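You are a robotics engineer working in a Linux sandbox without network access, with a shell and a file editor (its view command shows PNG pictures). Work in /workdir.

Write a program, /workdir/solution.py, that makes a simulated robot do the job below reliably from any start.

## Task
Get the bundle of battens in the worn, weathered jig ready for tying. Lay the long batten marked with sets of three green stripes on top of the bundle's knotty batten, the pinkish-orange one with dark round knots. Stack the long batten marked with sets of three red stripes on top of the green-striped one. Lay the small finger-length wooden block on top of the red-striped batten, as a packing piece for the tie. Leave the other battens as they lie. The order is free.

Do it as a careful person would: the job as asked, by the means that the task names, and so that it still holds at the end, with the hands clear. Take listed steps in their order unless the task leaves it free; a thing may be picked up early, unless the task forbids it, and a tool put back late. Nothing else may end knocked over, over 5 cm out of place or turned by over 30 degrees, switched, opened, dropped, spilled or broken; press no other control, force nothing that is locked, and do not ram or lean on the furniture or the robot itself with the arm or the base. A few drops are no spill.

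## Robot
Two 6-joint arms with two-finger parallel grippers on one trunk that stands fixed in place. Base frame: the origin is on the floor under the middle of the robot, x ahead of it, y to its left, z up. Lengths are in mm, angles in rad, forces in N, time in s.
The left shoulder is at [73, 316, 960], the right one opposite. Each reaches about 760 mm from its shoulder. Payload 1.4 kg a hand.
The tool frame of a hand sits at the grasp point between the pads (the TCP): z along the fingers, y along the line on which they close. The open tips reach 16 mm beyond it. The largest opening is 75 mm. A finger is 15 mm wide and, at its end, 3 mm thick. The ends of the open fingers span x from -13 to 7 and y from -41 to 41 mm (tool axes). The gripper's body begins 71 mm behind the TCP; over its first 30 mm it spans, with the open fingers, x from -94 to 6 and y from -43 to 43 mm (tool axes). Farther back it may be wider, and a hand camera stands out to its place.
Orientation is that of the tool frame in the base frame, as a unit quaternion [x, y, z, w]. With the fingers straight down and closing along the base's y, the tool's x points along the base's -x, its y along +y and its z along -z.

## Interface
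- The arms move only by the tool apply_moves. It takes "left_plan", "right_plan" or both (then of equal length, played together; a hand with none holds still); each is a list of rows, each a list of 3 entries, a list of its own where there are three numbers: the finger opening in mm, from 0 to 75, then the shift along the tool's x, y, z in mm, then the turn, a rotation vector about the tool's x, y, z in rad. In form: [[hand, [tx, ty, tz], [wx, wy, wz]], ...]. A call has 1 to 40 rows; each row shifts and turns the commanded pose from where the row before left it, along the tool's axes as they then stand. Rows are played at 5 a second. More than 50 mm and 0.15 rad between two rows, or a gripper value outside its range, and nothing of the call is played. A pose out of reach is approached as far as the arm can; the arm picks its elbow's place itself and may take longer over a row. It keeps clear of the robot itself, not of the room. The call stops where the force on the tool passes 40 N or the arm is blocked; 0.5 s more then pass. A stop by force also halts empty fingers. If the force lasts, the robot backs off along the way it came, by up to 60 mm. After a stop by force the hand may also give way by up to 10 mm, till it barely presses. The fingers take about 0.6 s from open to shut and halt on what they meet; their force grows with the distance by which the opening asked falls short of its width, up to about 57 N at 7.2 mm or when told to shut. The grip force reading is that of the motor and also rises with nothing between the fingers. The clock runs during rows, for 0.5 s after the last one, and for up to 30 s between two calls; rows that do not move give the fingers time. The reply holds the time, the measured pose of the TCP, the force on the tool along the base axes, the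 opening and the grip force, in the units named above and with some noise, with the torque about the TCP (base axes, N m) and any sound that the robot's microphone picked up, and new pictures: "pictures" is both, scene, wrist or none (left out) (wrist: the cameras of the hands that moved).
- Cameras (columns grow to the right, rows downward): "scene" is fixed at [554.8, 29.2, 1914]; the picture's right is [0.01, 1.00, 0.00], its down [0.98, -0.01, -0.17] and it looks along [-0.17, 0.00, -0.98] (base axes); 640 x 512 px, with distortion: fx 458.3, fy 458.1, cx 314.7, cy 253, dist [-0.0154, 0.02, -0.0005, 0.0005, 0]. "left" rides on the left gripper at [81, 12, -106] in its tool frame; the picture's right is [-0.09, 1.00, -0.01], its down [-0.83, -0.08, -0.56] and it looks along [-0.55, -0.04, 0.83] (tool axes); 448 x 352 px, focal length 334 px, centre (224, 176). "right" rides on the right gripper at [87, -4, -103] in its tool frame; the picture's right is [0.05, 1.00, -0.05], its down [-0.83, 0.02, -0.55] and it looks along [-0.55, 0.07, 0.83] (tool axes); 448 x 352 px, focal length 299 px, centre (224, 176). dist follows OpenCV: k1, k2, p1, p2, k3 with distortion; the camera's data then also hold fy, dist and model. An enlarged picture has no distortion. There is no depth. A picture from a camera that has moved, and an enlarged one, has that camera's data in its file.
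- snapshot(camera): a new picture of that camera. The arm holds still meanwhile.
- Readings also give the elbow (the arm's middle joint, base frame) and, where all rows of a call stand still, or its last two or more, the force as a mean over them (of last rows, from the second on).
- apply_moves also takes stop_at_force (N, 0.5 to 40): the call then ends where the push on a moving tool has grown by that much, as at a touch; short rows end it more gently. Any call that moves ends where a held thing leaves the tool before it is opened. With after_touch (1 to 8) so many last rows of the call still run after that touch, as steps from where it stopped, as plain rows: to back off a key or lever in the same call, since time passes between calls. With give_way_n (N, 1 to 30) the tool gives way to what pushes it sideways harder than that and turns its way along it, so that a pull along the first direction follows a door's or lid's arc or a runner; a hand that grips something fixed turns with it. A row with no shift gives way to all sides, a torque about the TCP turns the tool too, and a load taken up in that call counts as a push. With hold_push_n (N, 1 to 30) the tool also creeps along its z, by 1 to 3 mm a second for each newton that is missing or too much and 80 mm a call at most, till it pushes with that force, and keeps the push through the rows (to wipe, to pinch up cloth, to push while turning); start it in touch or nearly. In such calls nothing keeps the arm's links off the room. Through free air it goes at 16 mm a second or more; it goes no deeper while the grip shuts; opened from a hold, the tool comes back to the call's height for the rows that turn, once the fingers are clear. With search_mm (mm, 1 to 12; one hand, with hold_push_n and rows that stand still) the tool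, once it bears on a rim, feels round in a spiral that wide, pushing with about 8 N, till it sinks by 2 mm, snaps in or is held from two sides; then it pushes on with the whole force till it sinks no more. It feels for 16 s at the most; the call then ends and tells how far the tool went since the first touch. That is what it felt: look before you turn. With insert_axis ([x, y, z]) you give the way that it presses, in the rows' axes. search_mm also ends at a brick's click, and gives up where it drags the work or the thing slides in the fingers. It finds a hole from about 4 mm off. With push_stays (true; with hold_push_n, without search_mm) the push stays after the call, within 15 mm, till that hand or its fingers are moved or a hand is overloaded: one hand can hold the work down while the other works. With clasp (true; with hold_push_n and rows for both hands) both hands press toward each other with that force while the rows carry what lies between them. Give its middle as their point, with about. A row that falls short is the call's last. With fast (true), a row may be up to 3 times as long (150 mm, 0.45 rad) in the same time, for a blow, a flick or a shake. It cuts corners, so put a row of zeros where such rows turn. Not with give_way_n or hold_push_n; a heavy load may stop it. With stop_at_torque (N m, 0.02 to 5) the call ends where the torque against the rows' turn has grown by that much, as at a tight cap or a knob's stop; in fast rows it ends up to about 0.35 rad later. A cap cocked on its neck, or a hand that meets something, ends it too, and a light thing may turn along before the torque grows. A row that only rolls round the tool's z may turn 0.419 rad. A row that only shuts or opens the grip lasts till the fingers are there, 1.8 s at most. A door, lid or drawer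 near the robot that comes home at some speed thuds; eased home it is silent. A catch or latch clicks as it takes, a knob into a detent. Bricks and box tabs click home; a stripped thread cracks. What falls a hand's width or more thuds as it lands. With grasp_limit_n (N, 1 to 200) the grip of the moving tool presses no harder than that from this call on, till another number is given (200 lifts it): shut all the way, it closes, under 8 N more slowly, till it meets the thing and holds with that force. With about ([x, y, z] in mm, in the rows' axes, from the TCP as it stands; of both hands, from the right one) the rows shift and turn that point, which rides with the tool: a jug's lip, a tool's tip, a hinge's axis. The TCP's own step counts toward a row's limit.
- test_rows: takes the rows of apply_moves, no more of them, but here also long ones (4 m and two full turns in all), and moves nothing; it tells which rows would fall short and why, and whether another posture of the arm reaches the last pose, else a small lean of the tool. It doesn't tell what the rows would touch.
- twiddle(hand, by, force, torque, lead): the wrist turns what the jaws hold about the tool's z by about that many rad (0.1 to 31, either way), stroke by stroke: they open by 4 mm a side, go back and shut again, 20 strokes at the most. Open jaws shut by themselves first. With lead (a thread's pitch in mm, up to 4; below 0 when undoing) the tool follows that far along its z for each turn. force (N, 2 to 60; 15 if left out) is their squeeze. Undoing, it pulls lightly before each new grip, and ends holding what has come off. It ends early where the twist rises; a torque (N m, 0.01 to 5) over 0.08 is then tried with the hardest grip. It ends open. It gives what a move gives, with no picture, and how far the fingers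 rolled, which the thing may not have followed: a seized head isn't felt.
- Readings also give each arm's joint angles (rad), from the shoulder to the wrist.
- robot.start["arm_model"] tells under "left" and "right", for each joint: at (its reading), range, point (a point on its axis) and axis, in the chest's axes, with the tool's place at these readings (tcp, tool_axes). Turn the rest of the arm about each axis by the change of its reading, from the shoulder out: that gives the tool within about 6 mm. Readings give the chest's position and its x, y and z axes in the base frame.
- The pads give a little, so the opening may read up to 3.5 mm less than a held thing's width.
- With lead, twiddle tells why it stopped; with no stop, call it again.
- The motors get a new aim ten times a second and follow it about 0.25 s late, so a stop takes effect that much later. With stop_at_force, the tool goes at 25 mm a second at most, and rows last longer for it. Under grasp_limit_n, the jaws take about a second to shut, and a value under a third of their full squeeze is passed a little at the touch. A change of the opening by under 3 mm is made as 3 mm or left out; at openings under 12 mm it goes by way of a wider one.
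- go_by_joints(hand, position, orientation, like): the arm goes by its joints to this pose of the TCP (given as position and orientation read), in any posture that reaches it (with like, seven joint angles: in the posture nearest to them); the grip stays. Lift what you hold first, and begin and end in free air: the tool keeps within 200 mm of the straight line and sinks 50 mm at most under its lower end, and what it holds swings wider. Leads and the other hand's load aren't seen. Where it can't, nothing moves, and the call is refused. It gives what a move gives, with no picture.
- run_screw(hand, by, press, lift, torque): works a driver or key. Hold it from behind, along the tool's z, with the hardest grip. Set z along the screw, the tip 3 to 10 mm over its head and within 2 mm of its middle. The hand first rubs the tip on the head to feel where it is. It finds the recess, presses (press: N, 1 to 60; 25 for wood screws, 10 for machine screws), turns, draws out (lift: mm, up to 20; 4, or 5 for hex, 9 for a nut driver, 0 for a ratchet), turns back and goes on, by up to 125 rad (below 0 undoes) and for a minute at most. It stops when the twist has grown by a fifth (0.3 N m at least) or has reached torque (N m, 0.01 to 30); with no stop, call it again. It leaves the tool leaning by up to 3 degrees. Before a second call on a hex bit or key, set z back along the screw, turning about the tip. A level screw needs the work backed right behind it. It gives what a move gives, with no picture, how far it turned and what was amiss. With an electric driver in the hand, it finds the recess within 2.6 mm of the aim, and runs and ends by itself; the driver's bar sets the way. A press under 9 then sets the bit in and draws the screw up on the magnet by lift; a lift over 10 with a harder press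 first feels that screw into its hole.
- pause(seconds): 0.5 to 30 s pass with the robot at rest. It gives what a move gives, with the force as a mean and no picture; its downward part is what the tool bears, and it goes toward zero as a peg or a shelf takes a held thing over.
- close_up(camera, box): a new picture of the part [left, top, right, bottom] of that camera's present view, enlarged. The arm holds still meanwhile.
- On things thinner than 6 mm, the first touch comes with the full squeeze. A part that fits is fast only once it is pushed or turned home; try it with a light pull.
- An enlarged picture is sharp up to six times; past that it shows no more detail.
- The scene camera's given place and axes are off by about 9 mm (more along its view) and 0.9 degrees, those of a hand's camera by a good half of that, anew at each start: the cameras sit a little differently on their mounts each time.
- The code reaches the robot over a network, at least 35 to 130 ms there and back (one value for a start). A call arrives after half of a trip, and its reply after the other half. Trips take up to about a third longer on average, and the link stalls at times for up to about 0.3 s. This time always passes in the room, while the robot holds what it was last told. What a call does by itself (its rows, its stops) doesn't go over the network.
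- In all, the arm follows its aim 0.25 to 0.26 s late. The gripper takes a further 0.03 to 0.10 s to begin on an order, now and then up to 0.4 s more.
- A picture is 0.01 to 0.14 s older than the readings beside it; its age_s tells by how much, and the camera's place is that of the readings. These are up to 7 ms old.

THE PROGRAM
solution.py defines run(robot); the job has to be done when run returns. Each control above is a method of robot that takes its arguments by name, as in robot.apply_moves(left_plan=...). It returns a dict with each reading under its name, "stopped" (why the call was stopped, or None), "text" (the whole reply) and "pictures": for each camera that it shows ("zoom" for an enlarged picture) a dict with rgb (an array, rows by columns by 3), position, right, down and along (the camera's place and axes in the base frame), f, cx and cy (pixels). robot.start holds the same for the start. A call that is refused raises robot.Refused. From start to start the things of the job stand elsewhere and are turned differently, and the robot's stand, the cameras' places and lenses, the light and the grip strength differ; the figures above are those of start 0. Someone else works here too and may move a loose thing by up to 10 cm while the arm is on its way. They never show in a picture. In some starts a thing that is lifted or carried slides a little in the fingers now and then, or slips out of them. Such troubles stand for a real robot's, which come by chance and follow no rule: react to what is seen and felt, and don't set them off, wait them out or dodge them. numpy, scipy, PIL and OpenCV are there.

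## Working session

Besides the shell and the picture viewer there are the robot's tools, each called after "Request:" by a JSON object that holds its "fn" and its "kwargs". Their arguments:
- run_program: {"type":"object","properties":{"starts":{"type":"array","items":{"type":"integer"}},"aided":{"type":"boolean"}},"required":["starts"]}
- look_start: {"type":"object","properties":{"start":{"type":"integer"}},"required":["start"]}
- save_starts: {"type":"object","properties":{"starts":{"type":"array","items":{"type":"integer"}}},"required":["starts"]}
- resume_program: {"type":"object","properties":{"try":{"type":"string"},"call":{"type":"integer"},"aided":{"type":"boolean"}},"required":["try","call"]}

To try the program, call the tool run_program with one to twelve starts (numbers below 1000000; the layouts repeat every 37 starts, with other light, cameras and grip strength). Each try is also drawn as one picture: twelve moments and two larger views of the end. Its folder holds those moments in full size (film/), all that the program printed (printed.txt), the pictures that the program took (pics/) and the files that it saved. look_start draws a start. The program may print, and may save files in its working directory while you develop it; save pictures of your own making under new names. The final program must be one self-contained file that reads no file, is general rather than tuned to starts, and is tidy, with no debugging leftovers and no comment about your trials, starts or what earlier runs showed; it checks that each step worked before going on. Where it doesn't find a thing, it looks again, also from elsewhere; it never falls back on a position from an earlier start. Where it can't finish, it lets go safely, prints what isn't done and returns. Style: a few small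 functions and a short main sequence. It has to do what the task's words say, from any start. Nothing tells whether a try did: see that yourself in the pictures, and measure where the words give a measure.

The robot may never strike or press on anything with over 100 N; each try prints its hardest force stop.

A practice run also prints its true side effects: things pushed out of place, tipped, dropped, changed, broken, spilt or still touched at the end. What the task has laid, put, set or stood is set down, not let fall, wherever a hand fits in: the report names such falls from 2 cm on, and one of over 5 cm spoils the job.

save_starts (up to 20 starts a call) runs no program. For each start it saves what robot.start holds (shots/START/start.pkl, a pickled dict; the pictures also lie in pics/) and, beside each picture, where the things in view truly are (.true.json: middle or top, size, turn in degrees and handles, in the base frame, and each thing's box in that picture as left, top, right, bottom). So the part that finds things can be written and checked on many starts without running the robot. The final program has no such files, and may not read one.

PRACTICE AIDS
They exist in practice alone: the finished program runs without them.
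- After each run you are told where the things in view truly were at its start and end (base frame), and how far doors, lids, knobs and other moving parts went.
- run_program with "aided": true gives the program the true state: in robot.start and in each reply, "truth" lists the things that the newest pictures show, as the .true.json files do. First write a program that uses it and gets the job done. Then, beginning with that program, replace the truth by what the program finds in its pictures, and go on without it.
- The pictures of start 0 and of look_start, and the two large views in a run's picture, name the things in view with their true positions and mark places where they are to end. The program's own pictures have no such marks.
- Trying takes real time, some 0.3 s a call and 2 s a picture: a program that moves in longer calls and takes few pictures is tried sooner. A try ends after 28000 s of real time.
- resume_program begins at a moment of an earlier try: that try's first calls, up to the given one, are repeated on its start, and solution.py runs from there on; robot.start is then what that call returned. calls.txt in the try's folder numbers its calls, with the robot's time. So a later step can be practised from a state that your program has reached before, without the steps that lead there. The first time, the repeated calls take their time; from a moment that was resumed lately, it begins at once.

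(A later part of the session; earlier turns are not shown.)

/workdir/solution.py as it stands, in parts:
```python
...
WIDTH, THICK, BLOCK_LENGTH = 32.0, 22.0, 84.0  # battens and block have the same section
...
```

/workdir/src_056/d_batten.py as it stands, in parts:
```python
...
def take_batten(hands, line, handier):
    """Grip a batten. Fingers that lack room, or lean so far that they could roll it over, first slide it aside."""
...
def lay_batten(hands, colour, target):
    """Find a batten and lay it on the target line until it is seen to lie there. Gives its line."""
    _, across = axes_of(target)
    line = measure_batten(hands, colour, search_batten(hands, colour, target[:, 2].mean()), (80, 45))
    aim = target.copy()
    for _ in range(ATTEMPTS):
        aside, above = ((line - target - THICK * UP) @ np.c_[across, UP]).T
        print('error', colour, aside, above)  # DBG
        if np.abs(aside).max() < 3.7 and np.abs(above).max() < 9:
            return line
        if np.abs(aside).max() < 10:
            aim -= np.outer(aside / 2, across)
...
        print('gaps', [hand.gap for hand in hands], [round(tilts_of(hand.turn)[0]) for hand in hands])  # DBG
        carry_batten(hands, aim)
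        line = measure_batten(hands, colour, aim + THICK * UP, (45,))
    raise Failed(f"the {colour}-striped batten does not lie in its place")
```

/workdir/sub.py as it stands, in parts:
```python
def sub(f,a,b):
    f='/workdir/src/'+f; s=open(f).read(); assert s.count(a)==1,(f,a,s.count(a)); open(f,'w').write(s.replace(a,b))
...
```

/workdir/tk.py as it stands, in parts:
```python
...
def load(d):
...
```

```bash
cd /workdir && cat > stands.py <<'EOF'
import glob,json,collections,numpy as np,re
D={}
for d in glob.glob('shots/*'):
    s=int(d.split('/')[1])
    for f in glob.glob(d+'/pics/*.true.json'):
        j=json.load(open(f)); j=j if isinstance(j,list) else j.get('things',j)
        for t in (j if isinstance(j,list) else j.values()):
            if isinstance(t,dict) and 'knotty' in str(t.get('name','')): D[s]=t
print(len(D))
L=collections.defaultdict(list)
for s,t in D.items(): L[s%37].append((s,*map(int,t['centre'][:2]),int(t['yaw'])))
for l,v in sorted(L.items()):
    a=np.array(v)[:,1:]
    if np.ptp(a,axis=0).max()>5 or abs(a[0,2]+90)>10: print(l,sorted(v))
EOF
python stands.py
```

```text
156
3 [(3, 447, 344, -93), (40, 547, 339, -93), (77, 447, 344, -93), (114, 447, 344, -93), (151, 497, 342, -93), (188, 447, 344, -93), (225, 497, 342, -93), (262, 547, 340, -93), (299, 447, 344, -93)]
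5 [(5, 428, 379, -91), (42, 478, 379, -91), (79, 478, 379, -91), (116, 478, 379, -91), (153, 478, 379, -91)]
26 [(26, 410, 412, -84), (63, 649, 330, -129), (100, 649, 330, -129), (137, 649, 330, -129), (174, 410, 412, -84), (285, 360, 406, -84)]
29 [(29, 434, 347, -93), (66, 434, 347, -93), (103, 484, 345, -93), (140, 434, 347, -93)]
33 [(33, 439, 393, -89), (70, 408, -458, -89), (107, 439, 393, -89), (144, 439, 393, -89), (181, 439, 393, -89), (218, 439, 393, -89), (255, 439, 393, -89), (292, 439, 393, -89)]
34 [(34, 446, 404, -89), (71, 396, 403, -89), (108, 446, 404, -89), (145, 396, 403, -89), (182, 446, 404, -89), (219, 446, 404, -89)]
```

Request:
{"fn": "look_start", "kwargs": {"start": 359}}

```text
time_s: 0.0
left_position: [316.5, 237.4, 1014.1]
left_orientation: [-0.001, 1.0, 0.003, 0.002]
left_ft_force: [-0.3, 0.5, 0.7]
left_moment: [0.01, -0.02, -0.01]
left_opening: 75.0
left_grip_force: 0.0
left_joint angles: [0.208, 0.138, 0.0, 1.541, 1.459, 1.576, 0.209]
left_elbow: [115.0, 287.9, 1221.0]
right_position: [267.8, -54.8, 1014.7]
right_orientation: [-0.002, 1.0, 0.001, 0.002]
right_ft_force: [0.3, 0.1, 0.0]
right_moment: [0.03, 0.0, 0.03]
right_opening: 75.0
right_grip_force: 0.0
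right_joint angles: [0.773, 0.318, 0.0, 1.316, 1.504, 1.573, 0.771]
right_elbow: [132.7, -228.0, 1210.8]
chest position: [-0.1, 0.0, 959.8]
chest axes: [[1.0, 0.0001, 0.0], [-0.0001, 1.0, 0.0], [0.0, 0.0, 1.0]]
pictures: runs/057_start359/pics/000_scene.png, runs/057_start359/pics/000_right.png, runs/057_start359/pics/000_left.png
```

```bash
cd /workdir && python - <<'EOF'
from PIL import Image
d='runs/057_start359/pics/000_'
a=[Image.open(d+n+'.png').convert('RGB') for n in ('scene','left','right')]
o=Image.new('RGB',(a[0].width+a[1].width,max(a[0].height,2*a[1].height)))
o.paste(a[0],(0,0)); o.paste(a[1],(a[0].width,0)); o.paste(a[2],(a[0].width,a[1].height)); o.save('pics/o.png'); print(o.size)
import json,glob
for f in glob.glob('shots/63/pics/*scene*.true.json'):
    j=json.load(open(f)); j=j if isinstance(j,list) else j.get('things',j)
    for t in j: print(t['name'],t['centre'],t['yaw'])
EOF
```

```text
(1088, 704)
green-marked batten [711.0, 297.0, 882.0] -128.0
knotty batten [649.0, 330.0, 860.0] -129.0
red-marked batten [752.0, 254.0, 838.0] -128.0
short batten end [379.0, -367.0, 778.0] -35.0
wooden batten [651.0, 333.0, 838.0] -129.0
wooden batten [677.0, 312.0, 860.0] -129.0
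wooden batten [698.0, 286.0, 838.0] -129.0
wooden batten [709.0, 300.0, 860.0] -129.0
```

View /workdir/pics/o.png

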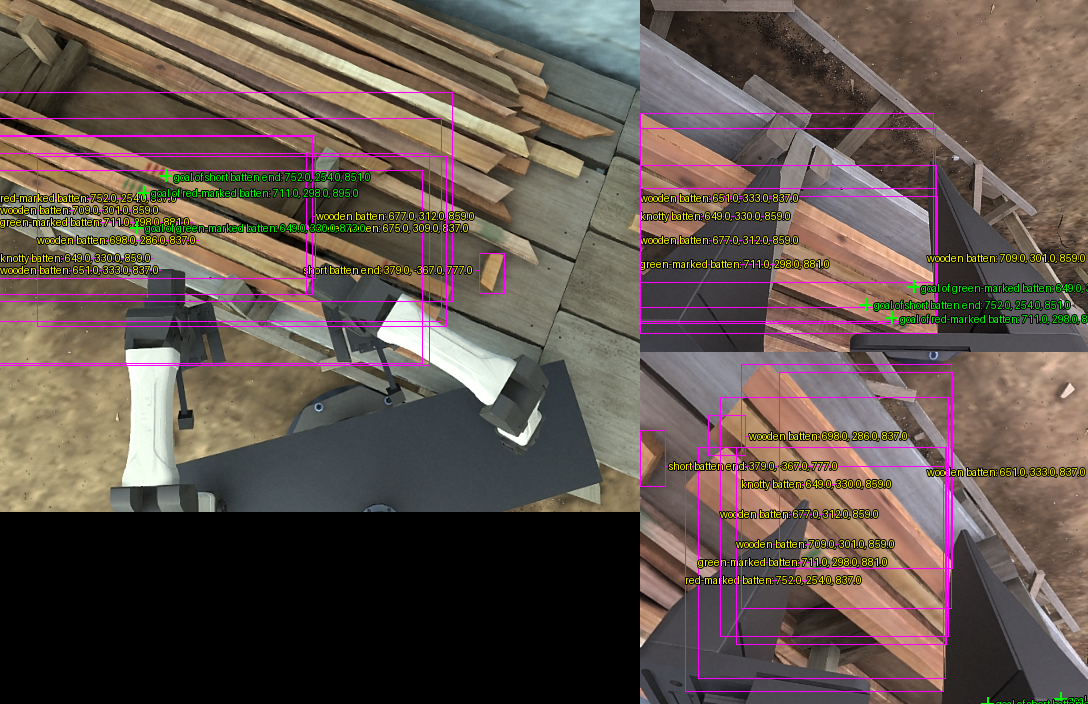

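```bash
cd /workdir && cat > ed.py <<'EOF'
from sub import *
sub('d_batten.py','np.abs(aside).max() < 3.7 and','np.abs(aside).max() < 4 and')
sub('d_batten.py','''        take_batten(hands, line, line + np.outer((BESIDE_BUNDLE - aside) * (above < -THICK / 2), across))
''','''        beside = above.max() < -THICK / 2
        take_batten(hands, line, line + np.outer(BESIDE_BUNDLE - aside, across) if beside else line)
''')
EOF
python ed.py && ./build.sh final && cp -r src src_058 && awk 'length>120' solution.py; grep -n "print\|open(\|DBG" solution.py; sed -n '/^def home_in/,/^def rise/p;/^def straddle/,/^# ---/p' solution.py
```

```text
985 solution.py
664:    for level in (0, THICK):  # the block fills its footprint on the level of both its bottom and its top
953:            print("The block lies near the red-striped batten's end, where the left hand cannot take it on.")
967:            print(f"{step.__name__}: {mishap}")
983:        print("Not done:", "; ".join(undone))
def home_in(hands, tolerance, rounds=5):
    """Trim the commands until the readings are at the goals, above all sideways. Gives the distance that is left."""
    gains, before = np.full(len(hands), 0.7), 0.0
    for _ in range(rounds):
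        errors = np.array([np.r_[h.goal[0] - h.tip, (h.goal[1] * h.turn.inv()).as_rotvec()] for h in hands])
        if np.linalg.norm(hands[0].turn.inv().apply(errors[:, :3]) * [0.3, 1, 0.5], axis=1).max() < tolerance:
            break
        if sum(hand.holds() for hand in hands) == 2:  # hands on one batten can only roll it, together
            errors[:, 3:] = errors[:, 3:].mean(0) * LEFT
        gains[((errors + 0.7 * before) * before).sum(1) < -8] /= 2  # a stretched arm overshoots
        before = errors
        for hand, gain, error in zip(hands, gains, errors):
            hand.trim = np.clip(hand.trim + gain * error, -TRIM_LIMIT, TRIM_LIMIT)
        shift(hands, speed=2)
    return max(np.linalg.norm(hand.goal[0] - hand.tip) for hand in hands)


def settle(hands, tolerance):
    if home_in(hands, tolerance) > 8 and home_in(hands, tolerance, rounds=2) > 10:
        raise Failed("a hand is held up")


def frame_for(hand, point, heading, pitch, liked=0):
    """The tool frame for a point on or over a batten: leant, or else skewed, until there is some reach to spare."""
    leans = sorted(range(-34, 60, 2), key=lambda lean: abs(lean - liked))
    for skew, lean in itertools.product(range(0, 25, 6), leans):
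        turn = tool_frame(turned(heading, skew), lean, pitch)
        if all(hand.command_for(point + spare, turn) for spare in (8 * (AHEAD + UP), turn.apply(20 * UP), -8 * AHEAD)):
            return turn
    raise Failed("a place is out of reach")


def frames_for(hands, points, heading, pitch=PITCH):
    """Such frames for all of these hands. They lean alike, but a free hand leans far only if it has to."""
    leans = [tilts_of(frame_for(hand, point, heading, pitch))[0] for hand, point in zip(hands, points)]
    liked = min(max(leans, key=abs), np.inf if hands[0].holds() else SQUARE_LEAN)
    return [frame_for(hand, point, heading, pitch, liked) for hand, point in zip(hands, points)]


def reach(hands, points, heading, pitch=PITCH, **how):
    """Bring the fingertips to points on or over a batten."""
    move(dict(zip(hands, zip(points, frames_for(hands, points, heading, pitch)))), **how)


def rise(hand, height=TRAVEL_HEIGHT):
def straddle(hands, line, deep):
    """Hold the fingers, no wider open than need be, just before a batten or deep beside it. Gives the larger lean."""
    middles = line - THICK / 2 * UP
    turns = frames_for(hands, middles, axes_of(line)[0])
    leans = np.abs([tilts_of(turn)[0] for turn in turns])
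    depths = GRIP_DEPTH - THICK / 2 + (leans - SQUARE_LEAN).clip(0) / 2 if deep else -THICK - leans / 4
    tips = middles + [turn.apply(depth * UP) for turn, depth in zip(turns, depths)]
    move(dict(zip(hands, zip(tips, turns))), opening=WIDTH + 12 + min(leans.max() / 4, 7), speed=8 if deep else 15)
    return leans.max()


def take_batten(hands, line, handier):
    """Grip a batten. Fingers that lack room, or lean so far that they could roll it over, first slide it aside."""
    straddle(hands, line, deep=False)
    settle(hands, 1.5)
    lean = straddle(hands, line, deep=True)
    if home_in(hands, 2) > 7 or lean > SQUARE_LEAN + 1:
        straddle(hands, handier - 10 * UP, deep=True)  # the soft wrists lag and ride up
        lags = np.array([hand.tip - hand.goal[0] for hand in hands]) @ AHEAD
        straddle(hands, handier + np.outer(lags + 4, AHEAD), deep=True)
        settle(hands, 2)
    grip(hands)


def carry_batten(hands, target):
    """Lift the held batten, carry it over the target line and set it down there."""
    along, across = axes_of(target)
    start = np.array([hand.tip for hand in hands])
    rest = target + (THICK - GRIP_DEPTH) * UP
    lengthwise = (rest - start) @ along
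    rest -= np.outer(lengthwise - lengthwise.mean(), along)
    lift = max((rest - start)[:, 2].mean(), 0) * (UP - across / 3) + 18 * UP
    for hand, load in zip(hands, (BATTEN_WEIGHT, 0.0)):  # the left hand holds the middle
        hand.relax()
        hand.load = load
    for points, speed, tolerance in ((start + lift, 10, 4), (rest + 18 * UP, 12, 2), (rest + 7 * UP, 4, 0.9)):
        reach(hands, points, along, speed=speed)
        settle(hands, tolerance)
        check_hold(hands)
    set_down(hands)
    reach(hands, rest - 35 * hands[0].turn.apply(UP), along, speed=10)


def survey(hands):
    """Calibrate the hands and give the line of the knotty batten."""
    green = measure_batten(hands, "green", search_batten(hands, "green", TRAVEL_HEIGHT - 100), (95,))
    calibrate_cameras(hands, green)
    calibrate_wrists(hands, measure_batten(hands, "green", green, (60,)))
    return find_knotty(hands, measure_batten(hands, "green", green, (70, 45)))


def lay_batten(hands, colour, target):
    """Find a batten and lay it on the target line until it is seen to lie there. Gives its line."""
    _, across = axes_of(target)
    line = measure_batten(hands, colour, search_batten(hands, colour, target[:, 2].mean()), (80, 45))
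    aim = target.copy()
    for _ in range(ATTEMPTS):
        aside, above = ((line - target - THICK * UP) @ np.c_[across, UP]).T
        if np.abs(aside).max() < 4 and np.abs(above).max() < 9:
            return line
        if np.abs(aside).max() < 10:
            aim -= np.outer(aside / 2, across)
        beside = above.max() < -THICK / 2
        take_batten(hands, line, line + np.outer(BESIDE_BUNDLE - aside, across) if beside else line)
        carry_batten(hands, aim)
        line = measure_batten(hands, colour, aim + THICK * UP, (45,))
    raise Failed(f"the {colour}-striped batten does not lie in its place")


# ---------------------------------------------------------------- block
```

Request:
{"fn": "run_program", "kwargs": {"starts": [375,376,377,378,379,380,381,382,383,384,385,386]}}

```text
start 375: the program ran to its end; ended at 438 s after 266 calls; force stops 0; side effects: none; picture: runs/058_start375/film.png
truly, at the start (base frame, mm): green-marked batten middle [546.0, 392.0, 883.0], turned -90.0 degrees; knotty batten middle [478.0, 379.0, 861.0], turned -91.0 degrees; red-marked batten middle [606.0, 383.0, 839.0], turned -90.0 degrees; short batten end middle [545.0, -254.0, 779.0], turned 24.0 degrees; wooden batten middle [478.0, 383.0, 839.0], turned -91.0 degrees; wooden batten middle [511.0, 382.0, 861.0], turned -91.0 degrees; wooden batten middle [511.0, 379.0, 839.0], turned -91.0 degrees; wooden batten middle [543.0, 393.0, 861.0], turned -91.0 degrees; wooden batten middle [543.0, 375.0, 839.0], turned -91.0 degrees
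truly, at the end (base frame, mm): green-marked batten middle [479.0, 394.0, 883.0], turned -91.0 degrees; knotty batten middle [478.0, 379.0, 861.0], turned -91.0 degrees; red-marked batten middle [477.0, 391.0, 905.0], turned -90.0 degrees; short batten end middle [477.0, 397.0, 927.0], turned -92.0 degrees; wooden batten middle [478.0, 383.0, 839.0], turned -91.0 degrees; wooden batten middle [511.0, 382.0, 861.0], turned -91.0 degrees; wooden batten middle [511.0, 379.0, 839.0], turned -91.0 degrees; wooden batten middle [543.0, 393.0, 861.0], turned -91.0 degrees; wooden batten middle [543.0, 375.0, 839.0], turned -91.0 degrees

start 376: the program ran to its end; ended at 357 s after 227 calls; force stops 0; side effects: none; picture: runs/058_start376/film.png
truly, at the start (base frame, mm): green-marked batten middle [531.0, 343.0, 888.0], turned -96.0 degrees; knotty batten middle [462.0, 338.0, 866.0], turned -97.0 degrees; red-marked batten middle [590.0, 328.0, 844.0], turned -96.0 degrees; short batten end middle [417.0, -297.0, 784.0], turned 78.0 degrees; wooden batten middle [462.0, 342.0, 844.0], turned -97.0 degrees; wooden batten middle [495.0, 338.0, 866.0], turned -97.0 degrees; wooden batten middle [494.0, 334.0, 844.0], turned -97.0 degrees; wooden batten middle [529.0, 345.0, 866.0], turned -97.0 degrees; wooden batten middle [527.0, 327.0, 844.0], turned -97.0 degrees
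truly, at the end (base frame, mm): green-marked batten middle [465.0, 352.0, 888.0], turned -97.0 degrees; knotty batten middle [462.0, 338.0, 866.0], turned -97.0 degrees; red-marked batten middle [463.0, 349.0, 910.0], turned -97.0 degrees; short batten end middle [464.0, 351.0, 932.0], turned -97.0 degrees; wooden batten middle [462.0, 342.0, 844.0], turned -97.0 degrees; wooden batten middle [495.0, 338.0, 866.0], turned -97.0 degrees; wooden batten middle [494.0, 334.0, 844.0], turned -97.0 degrees; wooden batten middle [529.0, 345.0, 866.0], turned -97.0 degrees; wooden batten middle [527.0, 327.0, 844.0], turned -97.0 degrees

start 377: the program ran to its end; ended at 319 s after 216 calls; force stops 0; side effects: none; picture: runs/058_start377/film.png
truly, at the start (base frame, mm): green-marked batten middle [491.0, 482.0, 875.0], turned -87.0 degrees; knotty batten middle [423.0, 465.0, 853.0], turned -87.0 degrees; red-marked batten middle [551.0, 477.0, 831.0], turned -87.0 degrees; short batten end middle [516.0, -461.0, 771.0], turned 141.0 degrees; wooden batten middle [423.0, 469.0, 831.0], turned -87.0 degrees; wooden batten middle [456.0, 471.0, 853.0], turned -87.0 degrees; wooden batten middle [456.0, 467.0, 831.0], turned -87.0 degrees; wooden batten middle [488.0, 484.0, 853.0], turned -87.0 degrees; wooden batten middle [489.0, 465.0, 831.0], turned -87.0 degrees
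truly, at the end (base frame, mm): green-marked batten middle [424.0, 480.0, 875.0], turned -87.0 degrees; knotty batten middle [423.0, 465.0, 853.0], turned -87.0 degrees; red-marked batten middle [423.0, 477.0, 897.0], turned -88.0 degrees; short batten end middle [423.0, 472.0, 919.0], turned 94.0 degrees; wooden batten middle [423.0, 469.0, 831.0], turned -87.0 degrees; wooden batten middle [455.0, 471.0, 853.0], turned -87.0 degrees; wooden batten middle [456.0, 467.0, 831.0], turned -87.0 degrees; wooden batten middle [486.0, 483.0, 853.0], turned -87.0 degrees; wooden batten middle [489.0, 465.0, 831.0], turned -87.0 degrees

start 378: the program ran to its end; ended at 320 s after 211 calls; force stops 0; side effects: none; picture: runs/058_start378/film.png
truly, at the start (base frame, mm): green-marked batten middle [564.0, 407.0, 880.0], turned -95.0 degrees; knotty batten middle [494.0, 401.0, 858.0], turned -96.0 degrees; red-marked batten middle [623.0, 393.0, 836.0], turned -95.0 degrees; short batten end middle [464.0, -318.0, 776.0], turned -178.0 degrees; wooden batten middle [495.0, 405.0, 836.0], turned -96.0 degrees; wooden batten middle [527.0, 401.0, 858.0], turned -96.0 degrees; wooden batten middle [527.0, 398.0, 836.0], turned -96.0 degrees; wooden batten middle [561.0, 409.0, 858.0], turned -96.0 degrees; wooden batten middle [559.0, 391.0, 836.0], turned -96.0 degrees
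truly, at the end (base frame, mm): green-marked batten middle [495.0, 417.0, 880.0], turned -96.0 degrees; knotty batten middle [494.0, 401.0, 858.0], turned -96.0 degrees; red-marked batten middle [495.0, 416.0, 902.0], turned -96.0 degrees; short batten end middle [495.0, 416.0, 924.0], turned 86.0 degrees; wooden batten middle [495.0, 405.0, 836.0], turned -96.0 degrees; wooden batten middle [527.0, 401.0, 858.0], turned -96.0 degrees; wooden batten middle [527.0, 398.0, 836.0], turned -96.0 degrees; wooden batten middle [561.0, 409.0, 858.0], turned -96.0 degrees; wooden batten middle [559.0, 391.0, 836.0], turned -96.0 degrees

start 379: the program ran to its end; ended at 323 s after 209 calls; force stops 0; side effects: none; picture: runs/058_start379/film.png
truly, at the start (base frame, mm): green-marked batten middle [484.0, 441.0, 892.0], turned -91.0 degrees; knotty batten middle [416.0, 429.0, 870.0], turned -91.0 degrees; red-marked batten middle [544.0, 431.0, 848.0], turned -91.0 degrees; short batten end middle [382.0, -361.0, 788.0], turned 76.0 degrees; wooden batten middle [416.0, 433.0, 848.0], turned -91.0 degrees; wooden batten middle [449.0, 432.0, 870.0], turned -91.0 degrees; wooden batten middle [448.0, 428.0, 848.0], turned -91.0 degrees; wooden batten middle [481.0, 442.0, 870.0], turned -91.0 degrees; wooden batten middle [481.0, 424.0, 848.0], turned -91.0 degrees
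truly, at the end (base frame, mm): green-marked batten middle [417.0, 443.0, 892.0], turned -91.0 degrees; knotty batten middle [416.0, 429.0, 870.0], turned -91.0 degrees; red-marked batten middle [416.0, 440.0, 914.0], turned -91.0 degrees; short batten end middle [415.0, 441.0, 936.0], turned -90.0 degrees; wooden batten middle [416.0, 433.0, 848.0], turned -91.0 degrees; wooden batten middle [449.0, 432.0, 870.0], turned -91.0 degrees; wooden batten middle [448.0, 428.0, 848.0], turned -91.0 degrees; wooden batten middle [481.0, 442.0, 870.0], turned -91.0 degrees; wooden batten middle [481.0, 424.0, 848.0], turned -91.0 degrees

start 380: the program ran to its end; ended at 337 s after 219 calls; force stops 0; side effects: none; picture: runs/058_start380/film.png
truly, at the start (base frame, mm): green-marked batten middle [491.0, 452.0, 889.0], turned -85.0 degrees; knotty batten middle [424.0, 433.0, 867.0], turned -86.0 degrees; red-marked batten middle [552.0, 448.0, 845.0], turned -85.0 degrees; short batten end middle [502.0, -524.0, 785.0], turned 48.0 degrees; wooden batten middle [424.0, 437.0, 845.0], turned -86.0 degrees; wooden batten middle [457.0, 439.0, 867.0], turned -86.0 degrees; wooden batten middle [457.0, 436.0, 845.0], turned -86.0 degrees; wooden batten middle [488.0, 453.0, 867.0], turned -86.0 degrees; wooden batten middle [490.0, 435.0, 845.0], turned -86.0 degrees
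truly, at the end (base frame, mm): green-marked batten middle [426.0, 450.0, 889.0], turned -86.0 degrees; knotty batten middle [424.0, 433.0, 867.0], turned -86.0 degrees; red-marked batten middle [423.0, 449.0, 911.0], turned -86.0 degrees; short batten end middle [427.0, 445.0, 933.0], turned 96.0 degrees; wooden batten middle [424.0, 437.0, 845.0], turned -86.0 degrees; wooden batten middle [457.0, 439.0, 867.0], turned -86.0 degrees; wooden batten middle [457.0, 436.0, 845.0], turned -86.0 degrees; wooden batten middle [488.0, 453.0, 867.0], turned -86.0 degrees; wooden batten middle [490.0, 435.0, 845.0], turned -86.0 degrees

start 381: the program ran to its end; ended at 309 s after 209 calls; force stops 0; side effects: none; picture: runs/058_start381/film.png
truly, at the start (base frame, mm): green-marked batten middle [497.0, 421.0, 892.0], turned -92.0 degrees; knotty batten middle [428.0, 410.0, 870.0], turned -92.0 degrees; red-marked batten middle [644.0, 375.0, 848.0], turned -93.0 degrees; short batten end middle [376.0, -390.0, 788.0], turned -30.0 degrees; wooden batten middle [428.0, 414.0, 848.0], turned -92.0 degrees; wooden batten middle [461.0, 412.0, 870.0], turned -92.0 degrees; wooden batten middle [494.0, 422.0, 870.0], turned -92.0 degrees; wooden batten middle [494.0, 404.0, 848.0], turned -92.0 degrees
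truly, at the end (base frame, mm): green-marked batten middle [429.0, 424.0, 892.0], turned -92.0 degrees; knotty batten middle [428.0, 410.0, 870.0], turned -92.0 degrees; red-marked batten middle [429.0, 422.0, 914.0], turned -92.0 degrees; short batten end middle [428.0, 426.0, 936.0], turned -91.0 degrees; wooden batten middle [428.0, 414.0, 848.0], turned -92.0 degrees; wooden batten middle [461.0, 412.0, 870.0], turned -92.0 degrees; wooden batten middle [461.0, 409.0, 848.0], turned -92.0 degrees; wooden batten middle [494.0, 422.0, 870.0], turned -92.0 degrees; wooden batten middle [494.0, 404.0, 848.0], turned -92.0 degrees

start 382: the program ran to its end; ended at 323 s after 207 calls; force stops 0; side effects: none; picture: runs/058_start382/film.png
truly, at the start (base frame, mm): green-marked batten middle [528.0, 367.0, 887.0], turned -95.0 degrees; knotty batten middle [459.0, 360.0, 865.0], turned -96.0 degrees; red-marked batten middle [587.0, 352.0, 843.0], turned -95.0 degrees; short batten end middle [443.0, -379.0, 783.0], turned -5.0 degrees; wooden batten middle [459.0, 364.0, 843.0], turned -96.0 degrees; wooden batten middle [492.0, 360.0, 865.0], turned -96.0 degrees; wooden batten middle [491.0, 357.0, 843.0], turned -96.0 degrees; wooden batten middle [525.0, 368.0, 865.0], turned -96.0 degrees; wooden batten middle [524.0, 350.0, 843.0], turned -96.0 degrees
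truly, at the end (base frame, mm): green-marked batten middle [461.0, 374.0, 887.0], turned -96.0 degrees; knotty batten middle [459.0, 360.0, 865.0], turned -96.0 degrees; red-marked batten middle [460.0, 373.0, 909.0], turned -96.0 degrees; short batten end middle [459.0, 376.0, 931.0], turned -93.0 degrees; wooden batten middle [459.0, 364.0, 843.0], turned -96.0 degrees; wooden batten middle [492.0, 360.0, 865.0], turned -96.0 degrees; wooden batten middle [491.0, 357.0, 843.0], turned -96.0 degrees; wooden batten middle [525.0, 368.0, 865.0], turned -96.0 degrees; wooden batten middle [524.0, 350.0, 843.0], turned -96.0 degrees

start 383: the program ran to its end; ended at 336 s after 230 calls; force stops 0; side effects: none; picture: runs/058_start383/film.png
truly, at the start (base frame, mm): green-marked batten middle [468.0, 378.0, 888.0], turned -90.0 degrees; knotty batten middle [399.0, 365.0, 866.0], turned -91.0 degrees; red-marked batten middle [557.0, 475.0, 844.0], turned -92.0 degrees; short batten end middle [383.0, -469.0, 784.0], turned -93.0 degrees; wooden batten middle [399.0, 369.0, 844.0], turned -91.0 degrees; wooden batten middle [432.0, 369.0, 866.0], turned -91.0 degrees; wooden batten middle [432.0, 365.0, 844.0], turned -91.0 degrees; wooden batten middle [465.0, 379.0, 866.0], turned -91.0 degrees; wooden batten middle [465.0, 361.0, 844.0], turned -91.0 degrees
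truly, at the end (base frame, mm): green-marked batten middle [398.0, 378.0, 888.0], turned -91.0 degrees; knotty batten middle [399.0, 365.0, 866.0], turned -91.0 degrees; red-marked batten middle [399.0, 376.0, 910.0], turned -91.0 degrees; short batten end middle [399.0, 380.0, 932.0], turned -93.0 degrees; wooden batten middle [399.0, 369.0, 844.0], turned -91.0 degrees; wooden batten middle [432.0, 369.0, 866.0], turned -91.0 degrees; wooden batten middle [432.0, 365.0, 844.0], turned -91.0 degrees; wooden batten middle [465.0, 379.0, 866.0], turned -91.0 degrees; wooden batten middle [465.0, 361.0, 844.0], turned -91.0 degrees

start 384: the program ran to its end; ended at 174 s after 149 calls; force stops 0; side effects: none; picture: runs/058_start384/film.png
truly, at the start (base frame, mm): green-marked batten middle [505.0, 460.0, 890.0], turned -89.0 degrees; knotty batten middle [436.0, 446.0, 868.0], turned -90.0 degrees; red-marked batten middle [585.0, 493.0, 846.0], turned -87.0 degrees; short batten end middle [486.0, -172.0, 786.0], turned 53.0 degrees; wooden batten middle [436.0, 450.0, 846.0], turned -90.0 degrees; wooden batten middle [469.0, 450.0, 868.0], turned -90.0 degrees; wooden batten middle [469.0, 447.0, 846.0], turned -90.0 degrees; wooden batten middle [502.0, 461.0, 868.0], turned -90.0 degrees; wooden batten middle [502.0, 443.0, 846.0], turned -90.0 degrees
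truly, at the end (base frame, mm): green-marked batten middle [505.0, 460.0, 890.0], turned -89.0 degrees; knotty batten middle [436.0, 446.0, 868.0], turned -90.0 degrees; red-marked batten middle [585.0, 493.0, 846.0], turned -87.0 degrees; short batten end middle [486.0, -172.0, 786.0], turned 53.0 degrees; wooden batten middle [436.0, 450.0, 846.0], turned -90.0 degrees; wooden batten middle [469.0, 450.0, 868.0], turned -90.0 degrees; wooden batten middle [469.0, 447.0, 846.0], turned -90.0 degrees; wooden batten middle [502.0, 461.0, 868.0], turned -90.0 degrees; wooden batten middle [502.0, 443.0, 846.0], turned -90.0 degrees
lay_batten: the left hand does not see the green stripes
lay_batten: the left hand does not see the green stripes
lay_batten: the left hand does not see the green stripes
lay_batten: the left hand does not see the green stripes
lay_batten: the left hand does not see the green stripes
lay_batten: the left hand does not see the green stripes
Not done: green-striped batten on the knotty one; red-striped batten on the green one; block on the red one

start 385: the program ran to its end; ended at 326 s after 214 calls; force stops 0; side effects: none; picture: runs/058_start385/film.png
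truly, at the start (base frame, mm): green-marked batten middle [531.0, 411.0, 883.0], turned -95.0 degrees; knotty batten middle [462.0, 405.0, 861.0], turned -96.0 degrees; red-marked batten middle [630.0, 350.0, 839.0], turned -96.0 degrees; short batten end middle [377.0, -547.0, 779.0], turned -37.0 degrees; wooden batten middle [462.0, 408.0, 839.0], turned -96.0 degrees; wooden batten middle [495.0, 405.0, 861.0], turned -96.0 degrees; wooden batten middle [495.0, 401.0, 839.0], turned -96.0 degrees; wooden batten middle [529.0, 413.0, 861.0], turned -96.0 degrees; wooden batten middle [527.0, 394.0, 839.0], turned -96.0 degrees
truly, at the end (base frame, mm): green-marked batten middle [462.0, 419.0, 883.0], turned -96.0 degrees; knotty batten middle [462.0, 405.0, 861.0], turned -96.0 degrees; red-marked batten middle [462.0, 416.0, 905.0], turned -96.0 degrees; short batten end middle [463.0, 419.0, 927.0], turned -95.0 degrees; wooden batten middle [462.0, 408.0, 839.0], turned -96.0 degrees; wooden batten middle [495.0, 405.0, 861.0], turned -96.0 degrees; wooden batten middle [495.0, 401.0, 839.0], turned -96.0 degrees; wooden batten middle [529.0, 413.0, 861.0], turned -96.0 degrees; wooden batten middle [527.0, 394.0, 839.0], turned -96.0 degrees

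start 386: the program ran to its end; ended at 342 s after 215 calls; force stops 0; side effects: none; picture: runs/058_start386/film.png
truly, at the start (base frame, mm): green-marked batten middle [459.0, 439.0, 880.0], turned -88.0 degrees; knotty batten middle [391.0, 423.0, 858.0], turned -88.0 degrees; red-marked batten middle [569.0, 452.0, 836.0], turned -89.0 degrees; short batten end middle [509.0, -267.0, 776.0], turned 73.0 degrees; wooden batten middle [391.0, 427.0, 836.0], turned -88.0 degrees; wooden batten middle [424.0, 428.0, 858.0], turned -88.0 degrees; wooden batten middle [424.0, 424.0, 836.0], turned -88.0 degrees; wooden batten middle [456.0, 440.0, 858.0], turned -88.0 degrees; wooden batten middle [457.0, 422.0, 836.0], turned -88.0 degrees
truly, at the end (base frame, mm): green-marked batten middle [391.0, 437.0, 880.0], turned -88.0 degrees; knotty batten middle [391.0, 423.0, 858.0], turned -88.0 degrees; red-marked batten middle [393.0, 435.0, 902.0], turned -88.0 degrees; short batten end middle [393.0, 436.0, 924.0], turned 93.0 degrees; wooden batten middle [391.0, 427.0, 836.0], turned -88.0 degrees; wooden batten middle [424.0, 428.0, 858.0], turned -88.0 degrees; wooden batten middle [424.0, 424.0, 836.0], turned -88.0 degrees; wooden batten middle [456.0, 440.0, 858.0], turned -88.0 degrees; wooden batten middle [457.0, 422.0, 836.0], turned -88.0 degrees
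```

```bash
cd /workdir && ls runs/058_start384 runs/058_start384/pics && cat runs/058_start384/printed.txt && wc -l src/*.py
```

```text
runs/058_start384:
calls.txt
film
film.png
pics
printed.txt
solution.py

runs/058_start384/pics:
000_left.json
000_left.png
000_right.json
000_right.png
000_scene.json
000_scene.png
006_zoom.json
006_zoom.png
007_zoom.json
007_zoom.png
011_left.json
011_left.png
013_left.json
013_left.png
014_right.json
014_right.png
016_left.json
016_left.png
017_right.json
017_right.png
019_left.json
019_left.png
020_right.json
020_right.png
023_left.json
023_left.png
024_right.json
024_right.png
026_left.json
026_left.png
027_right.json
027_right.png
029_left.json
029_left.png
030_right.json
030_right.png
033_left.json
033_left.png
034_right.json
034_right.png
036_left.json
036_left.png
037_right.json
037_right.png
039_left.json
039_left.png
040_right.json
040_right.png
043_left.json
043_left.png
044_right.json
044_right.png
046_left.json
046_left.png
047_right.json
047_right.png
049_left.json
049_left.png
050_right.json
050_right.png
052_left.json
052_left.png
055_right.json
055_right.png
057_left.json
057_left.png
058_right.json
058_right.png
060_left.json
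060_left.png
061_right.json
061_right.png
068_zoom.json
068_zoom.png
069_zoom.json
069_zoom.png
073_left.json
073_left.png
075_left.json
075_left.png
077_left.json
077_left.png
079_left.json
079_left.png
086_zoom.json
086_zoom.png
087_zoom.json
087_zoom.png
091_left.json
091_left.png
093_left.json
093_left.png
095_left.json
095_left.png
097_left.json
097_left.png
104_zoom.json
104_zoom.png
105_zoom.json
105_zoom.png
109_left.json
109_left.png
111_left.json
111_left.png
113_left.json
113_left.png
115_left.json
115_left.png
122_zoom.json
122_zoom.png
123_zoom.json
123_zoom.png
127_left.json
127_left.png
129_left.json
129_left.png
131_left.json
131_left.png
133_left.json
133_left.png
140_zoom.json
140_zoom.png
141_zoom.json
141_zoom.png
145_left.json
145_left.png
147_left.json
147_left.png
149_left.json
149_left.png
151_left.json
151_left.png
157_zoom.json
157_zoom.png
158_zoom.json
158_zoom.png
162_left.json
162_left.png
164_left.json
164_left.png
166_left.json
166_left.png
168_left.json
168_left.png
lay_batten: the left hand does not see the green stripes
lay_batten: the left hand does not see the green stripes
lay_batten: the left hand does not see the green stripes
lay_batten: the left hand does not see the green stripes
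lay_batten: the left hand does not see the green stripes
lay_batten: the left hand does not see the green stripes
Not done: green-striped batten on the knotty one; red-striped batten on the green one; block on the red one
   88 src/a_head.py
  224 src/b_arm.py
  109 src/c_see.py
  213 src/d_batten.py
  343 src/e_block.py
   27 src/f_main.py
   34 src/z_dev.py
 1038 total
```

```bash
cd /workdir && cat src/a_head.py src/c_see.py
```

```text
"""Stack the green- and the red-striped batten on the knotty one, and lay the block on top.

Each hand measures with its own camera what it is about to touch, so the errors of its readings cancel.
A line is a pair of points on the middle of a batten's top, one as each hand (left, right) measures it.
"""
import contextlib
import functools
import itertools
import re

import cv2
import numpy as np
from scipy import ndimage, optimize
from scipy.spatial.transform import Rotation

AHEAD, LEFT, UP = np.eye(3)
WIDTH, THICK, BLOCK_LENGTH = 32.0, 22.0, 84.0  # battens and block have the same section
STRIPE_PITCH, SET_SPACING = 15.6, 525.0  # from stripe to stripe, and from one set of three to the next
SET_TO_MIDDLE, SET_TO_END = 10.0, 145.0  # from the nearest set to a batten's middle, and to the bundle's end
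BATTEN_WEIGHT = 5.0
BLOCK_OPENING = 58.0
GRIP_DEPTH = 15.0  # fingertips below the top of what they hold
PRESS_DEPTH = 12.0  # aimed this far into a thing, the soft arm presses with about 3 N
BESIDE_BUNDLE = 143.0  # this far from the knotty batten, there is just room for the fingers round another
FREE_SPOT = np.array([115.0, 30.0, 0.0])  # on the bench beyond the bundle, in the jig's axes
PITCH = -15.0  # of the hands at work, camera down
SQUARE_LEAN = 18  # fingers that lean no more than this still hold a batten nearly square
TIP, WRIST = np.array([[0.0, 0.0, 16.0], [-44.0, 0.0, -200.0]])  # in the tool frame
TRUNK = 200.0, 480.0  # ahead and aside; a wrist within this would meet the robot's body
AXES = "right", "down", "along"
STIFFNESS = np.array([80, 80, np.inf, 80, 10, 10, 10]) * 1e3  # of the joints, N mm / rad
TRIM_LIMIT = np.array([10, 10, 15, 0.025, 0.025, 0.025])
TRAVEL_HEIGHT = 995.0  # about the highest that the fingertips get while pointing down
RETREAT = 90.0  # how far the fingers go in and out along themselves
ATTEMPTS = 6


class Failed(Exception):
    """A step did not work."""


class FellShort(Failed):
    """An arm did not get as far as it was told."""


def unit(vector):
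    return vector / np.linalg.norm(vector)


def turned(vector, degrees):
    return Rotation.from_euler("z", degrees, degrees=True).apply(vector)


def nudged(pose, change):
    """A pose (point, rotation) after a shift and a turn, given as six numbers."""
    return pose[0] + change[:3], Rotation.from_rotvec(change[3:]) * pose[1]


def distance(start, end):
    """How far one pose is from another, with the turn counted as the way that the wrist would swing."""
    return np.linalg.norm(end[0] - start[0]) + 280 * (end[1] * start[1].inv()).magnitude()


def between(start, end, count):
    """Points and rotations from one pose to another in so many steps, with the wrist going straight."""
    turns = start[1] * Rotation.from_rotvec(np.linspace(0, (start[1].inv() * end[1]).as_rotvec(), count + 1))
    wrists = np.linspace(*(point + turn.apply(WRIST) for point, turn in (start, end)), count + 1)
    return wrists - turns.apply(WRIST), turns


def axes_of(line):
    """Level directions of a line: along it to the robot's right, and across it away from the robot."""
    along = unit((line[1] - line[0]) * [1, 1, 0])
    return along, np.cross(UP, along)


def tool_frame(heading, lean=0.0, pitch=0.0):
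    """Fingers down with the camera toward heading, then leant sideways and pitched (camera up), in degrees."""
    upright = Rotation.from_matrix(np.c_[heading, np.cross(heading, UP), -UP])
    return upright * Rotation.from_euler("XY", [lean, pitch], degrees=True)


def tilts_of(turn):
    """Lean and pitch of a tool frame, in degrees."""
    x, y, z = turn.inv().apply(UP)
    return np.degrees([np.arcsin(-y), np.arctan2(x, -z)])


# ---------------------------------------------------------------- pictures

def project(view, points):
    """Pixels (column, row) of points in the base frame."""
    offset = points - view["position"]
    depth = np.maximum(offset @ view["along"], 1.0)
    plane = np.stack([offset @ view["right"], offset @ view["down"]], -1) / depth[..., None]
    radius2 = np.minimum((plane ** 2).sum(-1, keepdims=True), 2.0)
    k1, k2 = view.get("dist", (0, 0))[:2]
    return view["f"] * plane * (1 + k1 * radius2 + k2 * radius2 ** 2) + [view["cx"], view["cy"]]


def top_view(view, origin, along, us, vs):
    """Log colours of the level plane through origin: columns at us along, rows at vs across."""
    points = origin + us[None, :, None] * along + vs[:, None, None] * np.cross(UP, along)
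    colours = np.log(view["rgb"].astype(np.float32) + 8)
    return cv2.remap(colours, project(view, points).astype(np.float32), None, cv2.INTER_LINEAR)


def paint(colours, colour):
    """How far each pixel tends to green or to red."""
    return (colours[..., 1] - colours[..., 0]) * (1 if colour == "green" else -1)


def find_stripes(view, colour, near, along, span):
    """Where a set of three stripes shows on the level of near, within span of it; None if none does."""
    u, v = np.meshgrid(np.arange(-30, 31, 2), np.arange(-8, 9, 2)) / np.array(STRIPE_PITCH)
    pattern = np.float32(sum(np.exp(-((u - k) / 0.25) ** 2 - (v / 0.75) ** 4) for k in (-1, 0, 1)))
    pattern -= pattern.mean()
    best, spot = 0.78, None
    for scale in 1.08 ** np.arange(-6, 8):
        steps = np.arange(-span - 30, span + 31, 2 * scale)
        plane = paint(top_view(view, near, along, steps, steps), colour)
        likeness = cv2.matchTemplate(plane, pattern, cv2.TM_CCOEFF_NORMED)
        strength = cv2.matchTemplate(plane, pattern / (pattern ** 2).sum(), cv2.TM_CCORR)
        _, score, _, (column, row) = cv2.minMaxLoc(likeness * (strength > 0.15))
        if score > best:
            best, spot = score, near + steps[column + 15] * along + steps[row + 4] * np.cross(UP, along)
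    return spot


def range_stripes(view, colour, spot, along):
    """The true middle of the set that shows at spot: its distance follows from the stripes' spacing."""
    us = np.arange(-34, 34.1, 0.25)
    for _ in range(3):
        profile = paint(top_view(view, spot, along, us, np.arange(-8, 9.0)), colour).mean(0)
        above = np.maximum(profile - np.percentile(profile, [10, 95]).mean(), 0)
        labels, count = ndimage.label(above)
        stripes = np.argsort(ndimage.sum(above, labels, range(1, count + 1)))[-3:] + 1
        middles = np.sort([np.average(us, weights=above * (labels == k)) for k in stripes])
        if len(middles) < 3 or not 0.7 < (middles[2] - middles[1]) / (middles[1] - middles[0]) < 1.4:
            return None
        ray = spot + (middles[0] + middles[2]) / 2 * along - view["position"]
        spot = view["position"] + ray * 2 * STRIPE_PITCH / (middles[2] - middles[0])
    return spot


def find_edges(view, near, along, span):
    """Middle and direction of the batten whose two top edges run past near, within span to the side."""
    vs = np.arange(-span - WIDTH / 2, span + WIDTH / 2 + 0.1, 0.5)
    apart, fits = int(2 * WIDTH) - 2, []
    for angle in np.arange(-9, 9.1, 0.5):
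        direction = turned(along, angle)
        profile = top_view(view, near, direction, np.arange(-110, 25, 2.0), vs).mean(1)
        edge = np.sqrt(np.linalg.norm(ndimage.gaussian_filter1d(profile, 1, axis=0, order=1), axis=1))
        pair = ndimage.gaussian_filter1d(edge[apart:] + edge[:-apart], 1.5)
        fits.append((pair.max(), near + vs[pair.argmax() + apart // 2] * np.cross(UP, direction), direction))
    return max(fits, key=lambda fit: fit[0])[1:]


def read_stripes(view, colour, near, along):
    """Middle and direction of the batten's top at the stripes that show near a point; None if none do."""
    spot = find_stripes(view, colour, near, along, 130)
    spot = None if spot is None else range_stripes(view, colour, spot, along)
    return None if spot is None else find_edges(view, spot, along, 3)


def find_knot(view, near, along):
    """The clearest dark round knot on bright wood, on the level of near and within a bundle's width of it."""
    us, vs = np.arange(-330, 100, 2.0), np.arange(-90, 91, 2.0)
    plane = cv2.GaussianBlur(top_view(view, near, along, us, vs), (0, 0), 1)
    plain = ndimage.median_filter(plane, (1, 31, 1))
    dark = (plain - plane).mean(-1)
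    u, v = np.meshgrid(np.arange(-30, 31, 2), np.arange(-12, 13, 2))
    likeness = cv2.matchTemplate(dark, np.float32(np.exp(-(u / 10) ** 2 - (v / 6) ** 2)), cv2.TM_CCOEFF_NORMED)
    red = plain[..., 0]
    likeness *= ((dark > 0.12) & (red > np.percentile(red, 90) - 0.3))[6:-6, 15:-15]
    _, score, _, (column, row) = cv2.minMaxLoc(likeness)
    return near + us[column + 15] * along + vs[row + 6] * np.cross(UP, along) if score > 0.87 else None


def read_knotty(view, near, along, back=0):
    """Middle of the knotty batten's top beside a point, followed there from a knot; None if no knot shows."""
    knot = find_knot(view, near + back * along, along)
    if knot is None:
        return None
    middle, direction = find_edges(view, knot, -along, 8)
    return find_edges(view, middle + (near - middle) @ direction * direction, along, 8)[0]


def find_fingertip(backdrop, guess):
    """Pixel of the end of the dark finger that rises into the bright backdrop near the guess."""
    column, row = np.meshgrid(np.arange(-40, 41), np.arange(-40, 41)) / np.array(4.0)
    finger = cv2.GaussianBlur(np.float32((row < 0) | (np.abs(column) > 2 + 0.5 * row)), (0, 0), 3)
    patch = cv2.resize(cv2.getRectSubPix(backdrop, (81, 81), tuple(guess)), None, fx=4, fy=4)
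    corner = cv2.minMaxLoc(cv2.matchTemplate(np.log(patch + 8), finger, cv2.TM_CCOEFF_NORMED))[3]
    return guess + (np.array(corner) + 40.5) / 4 - 40.5
```

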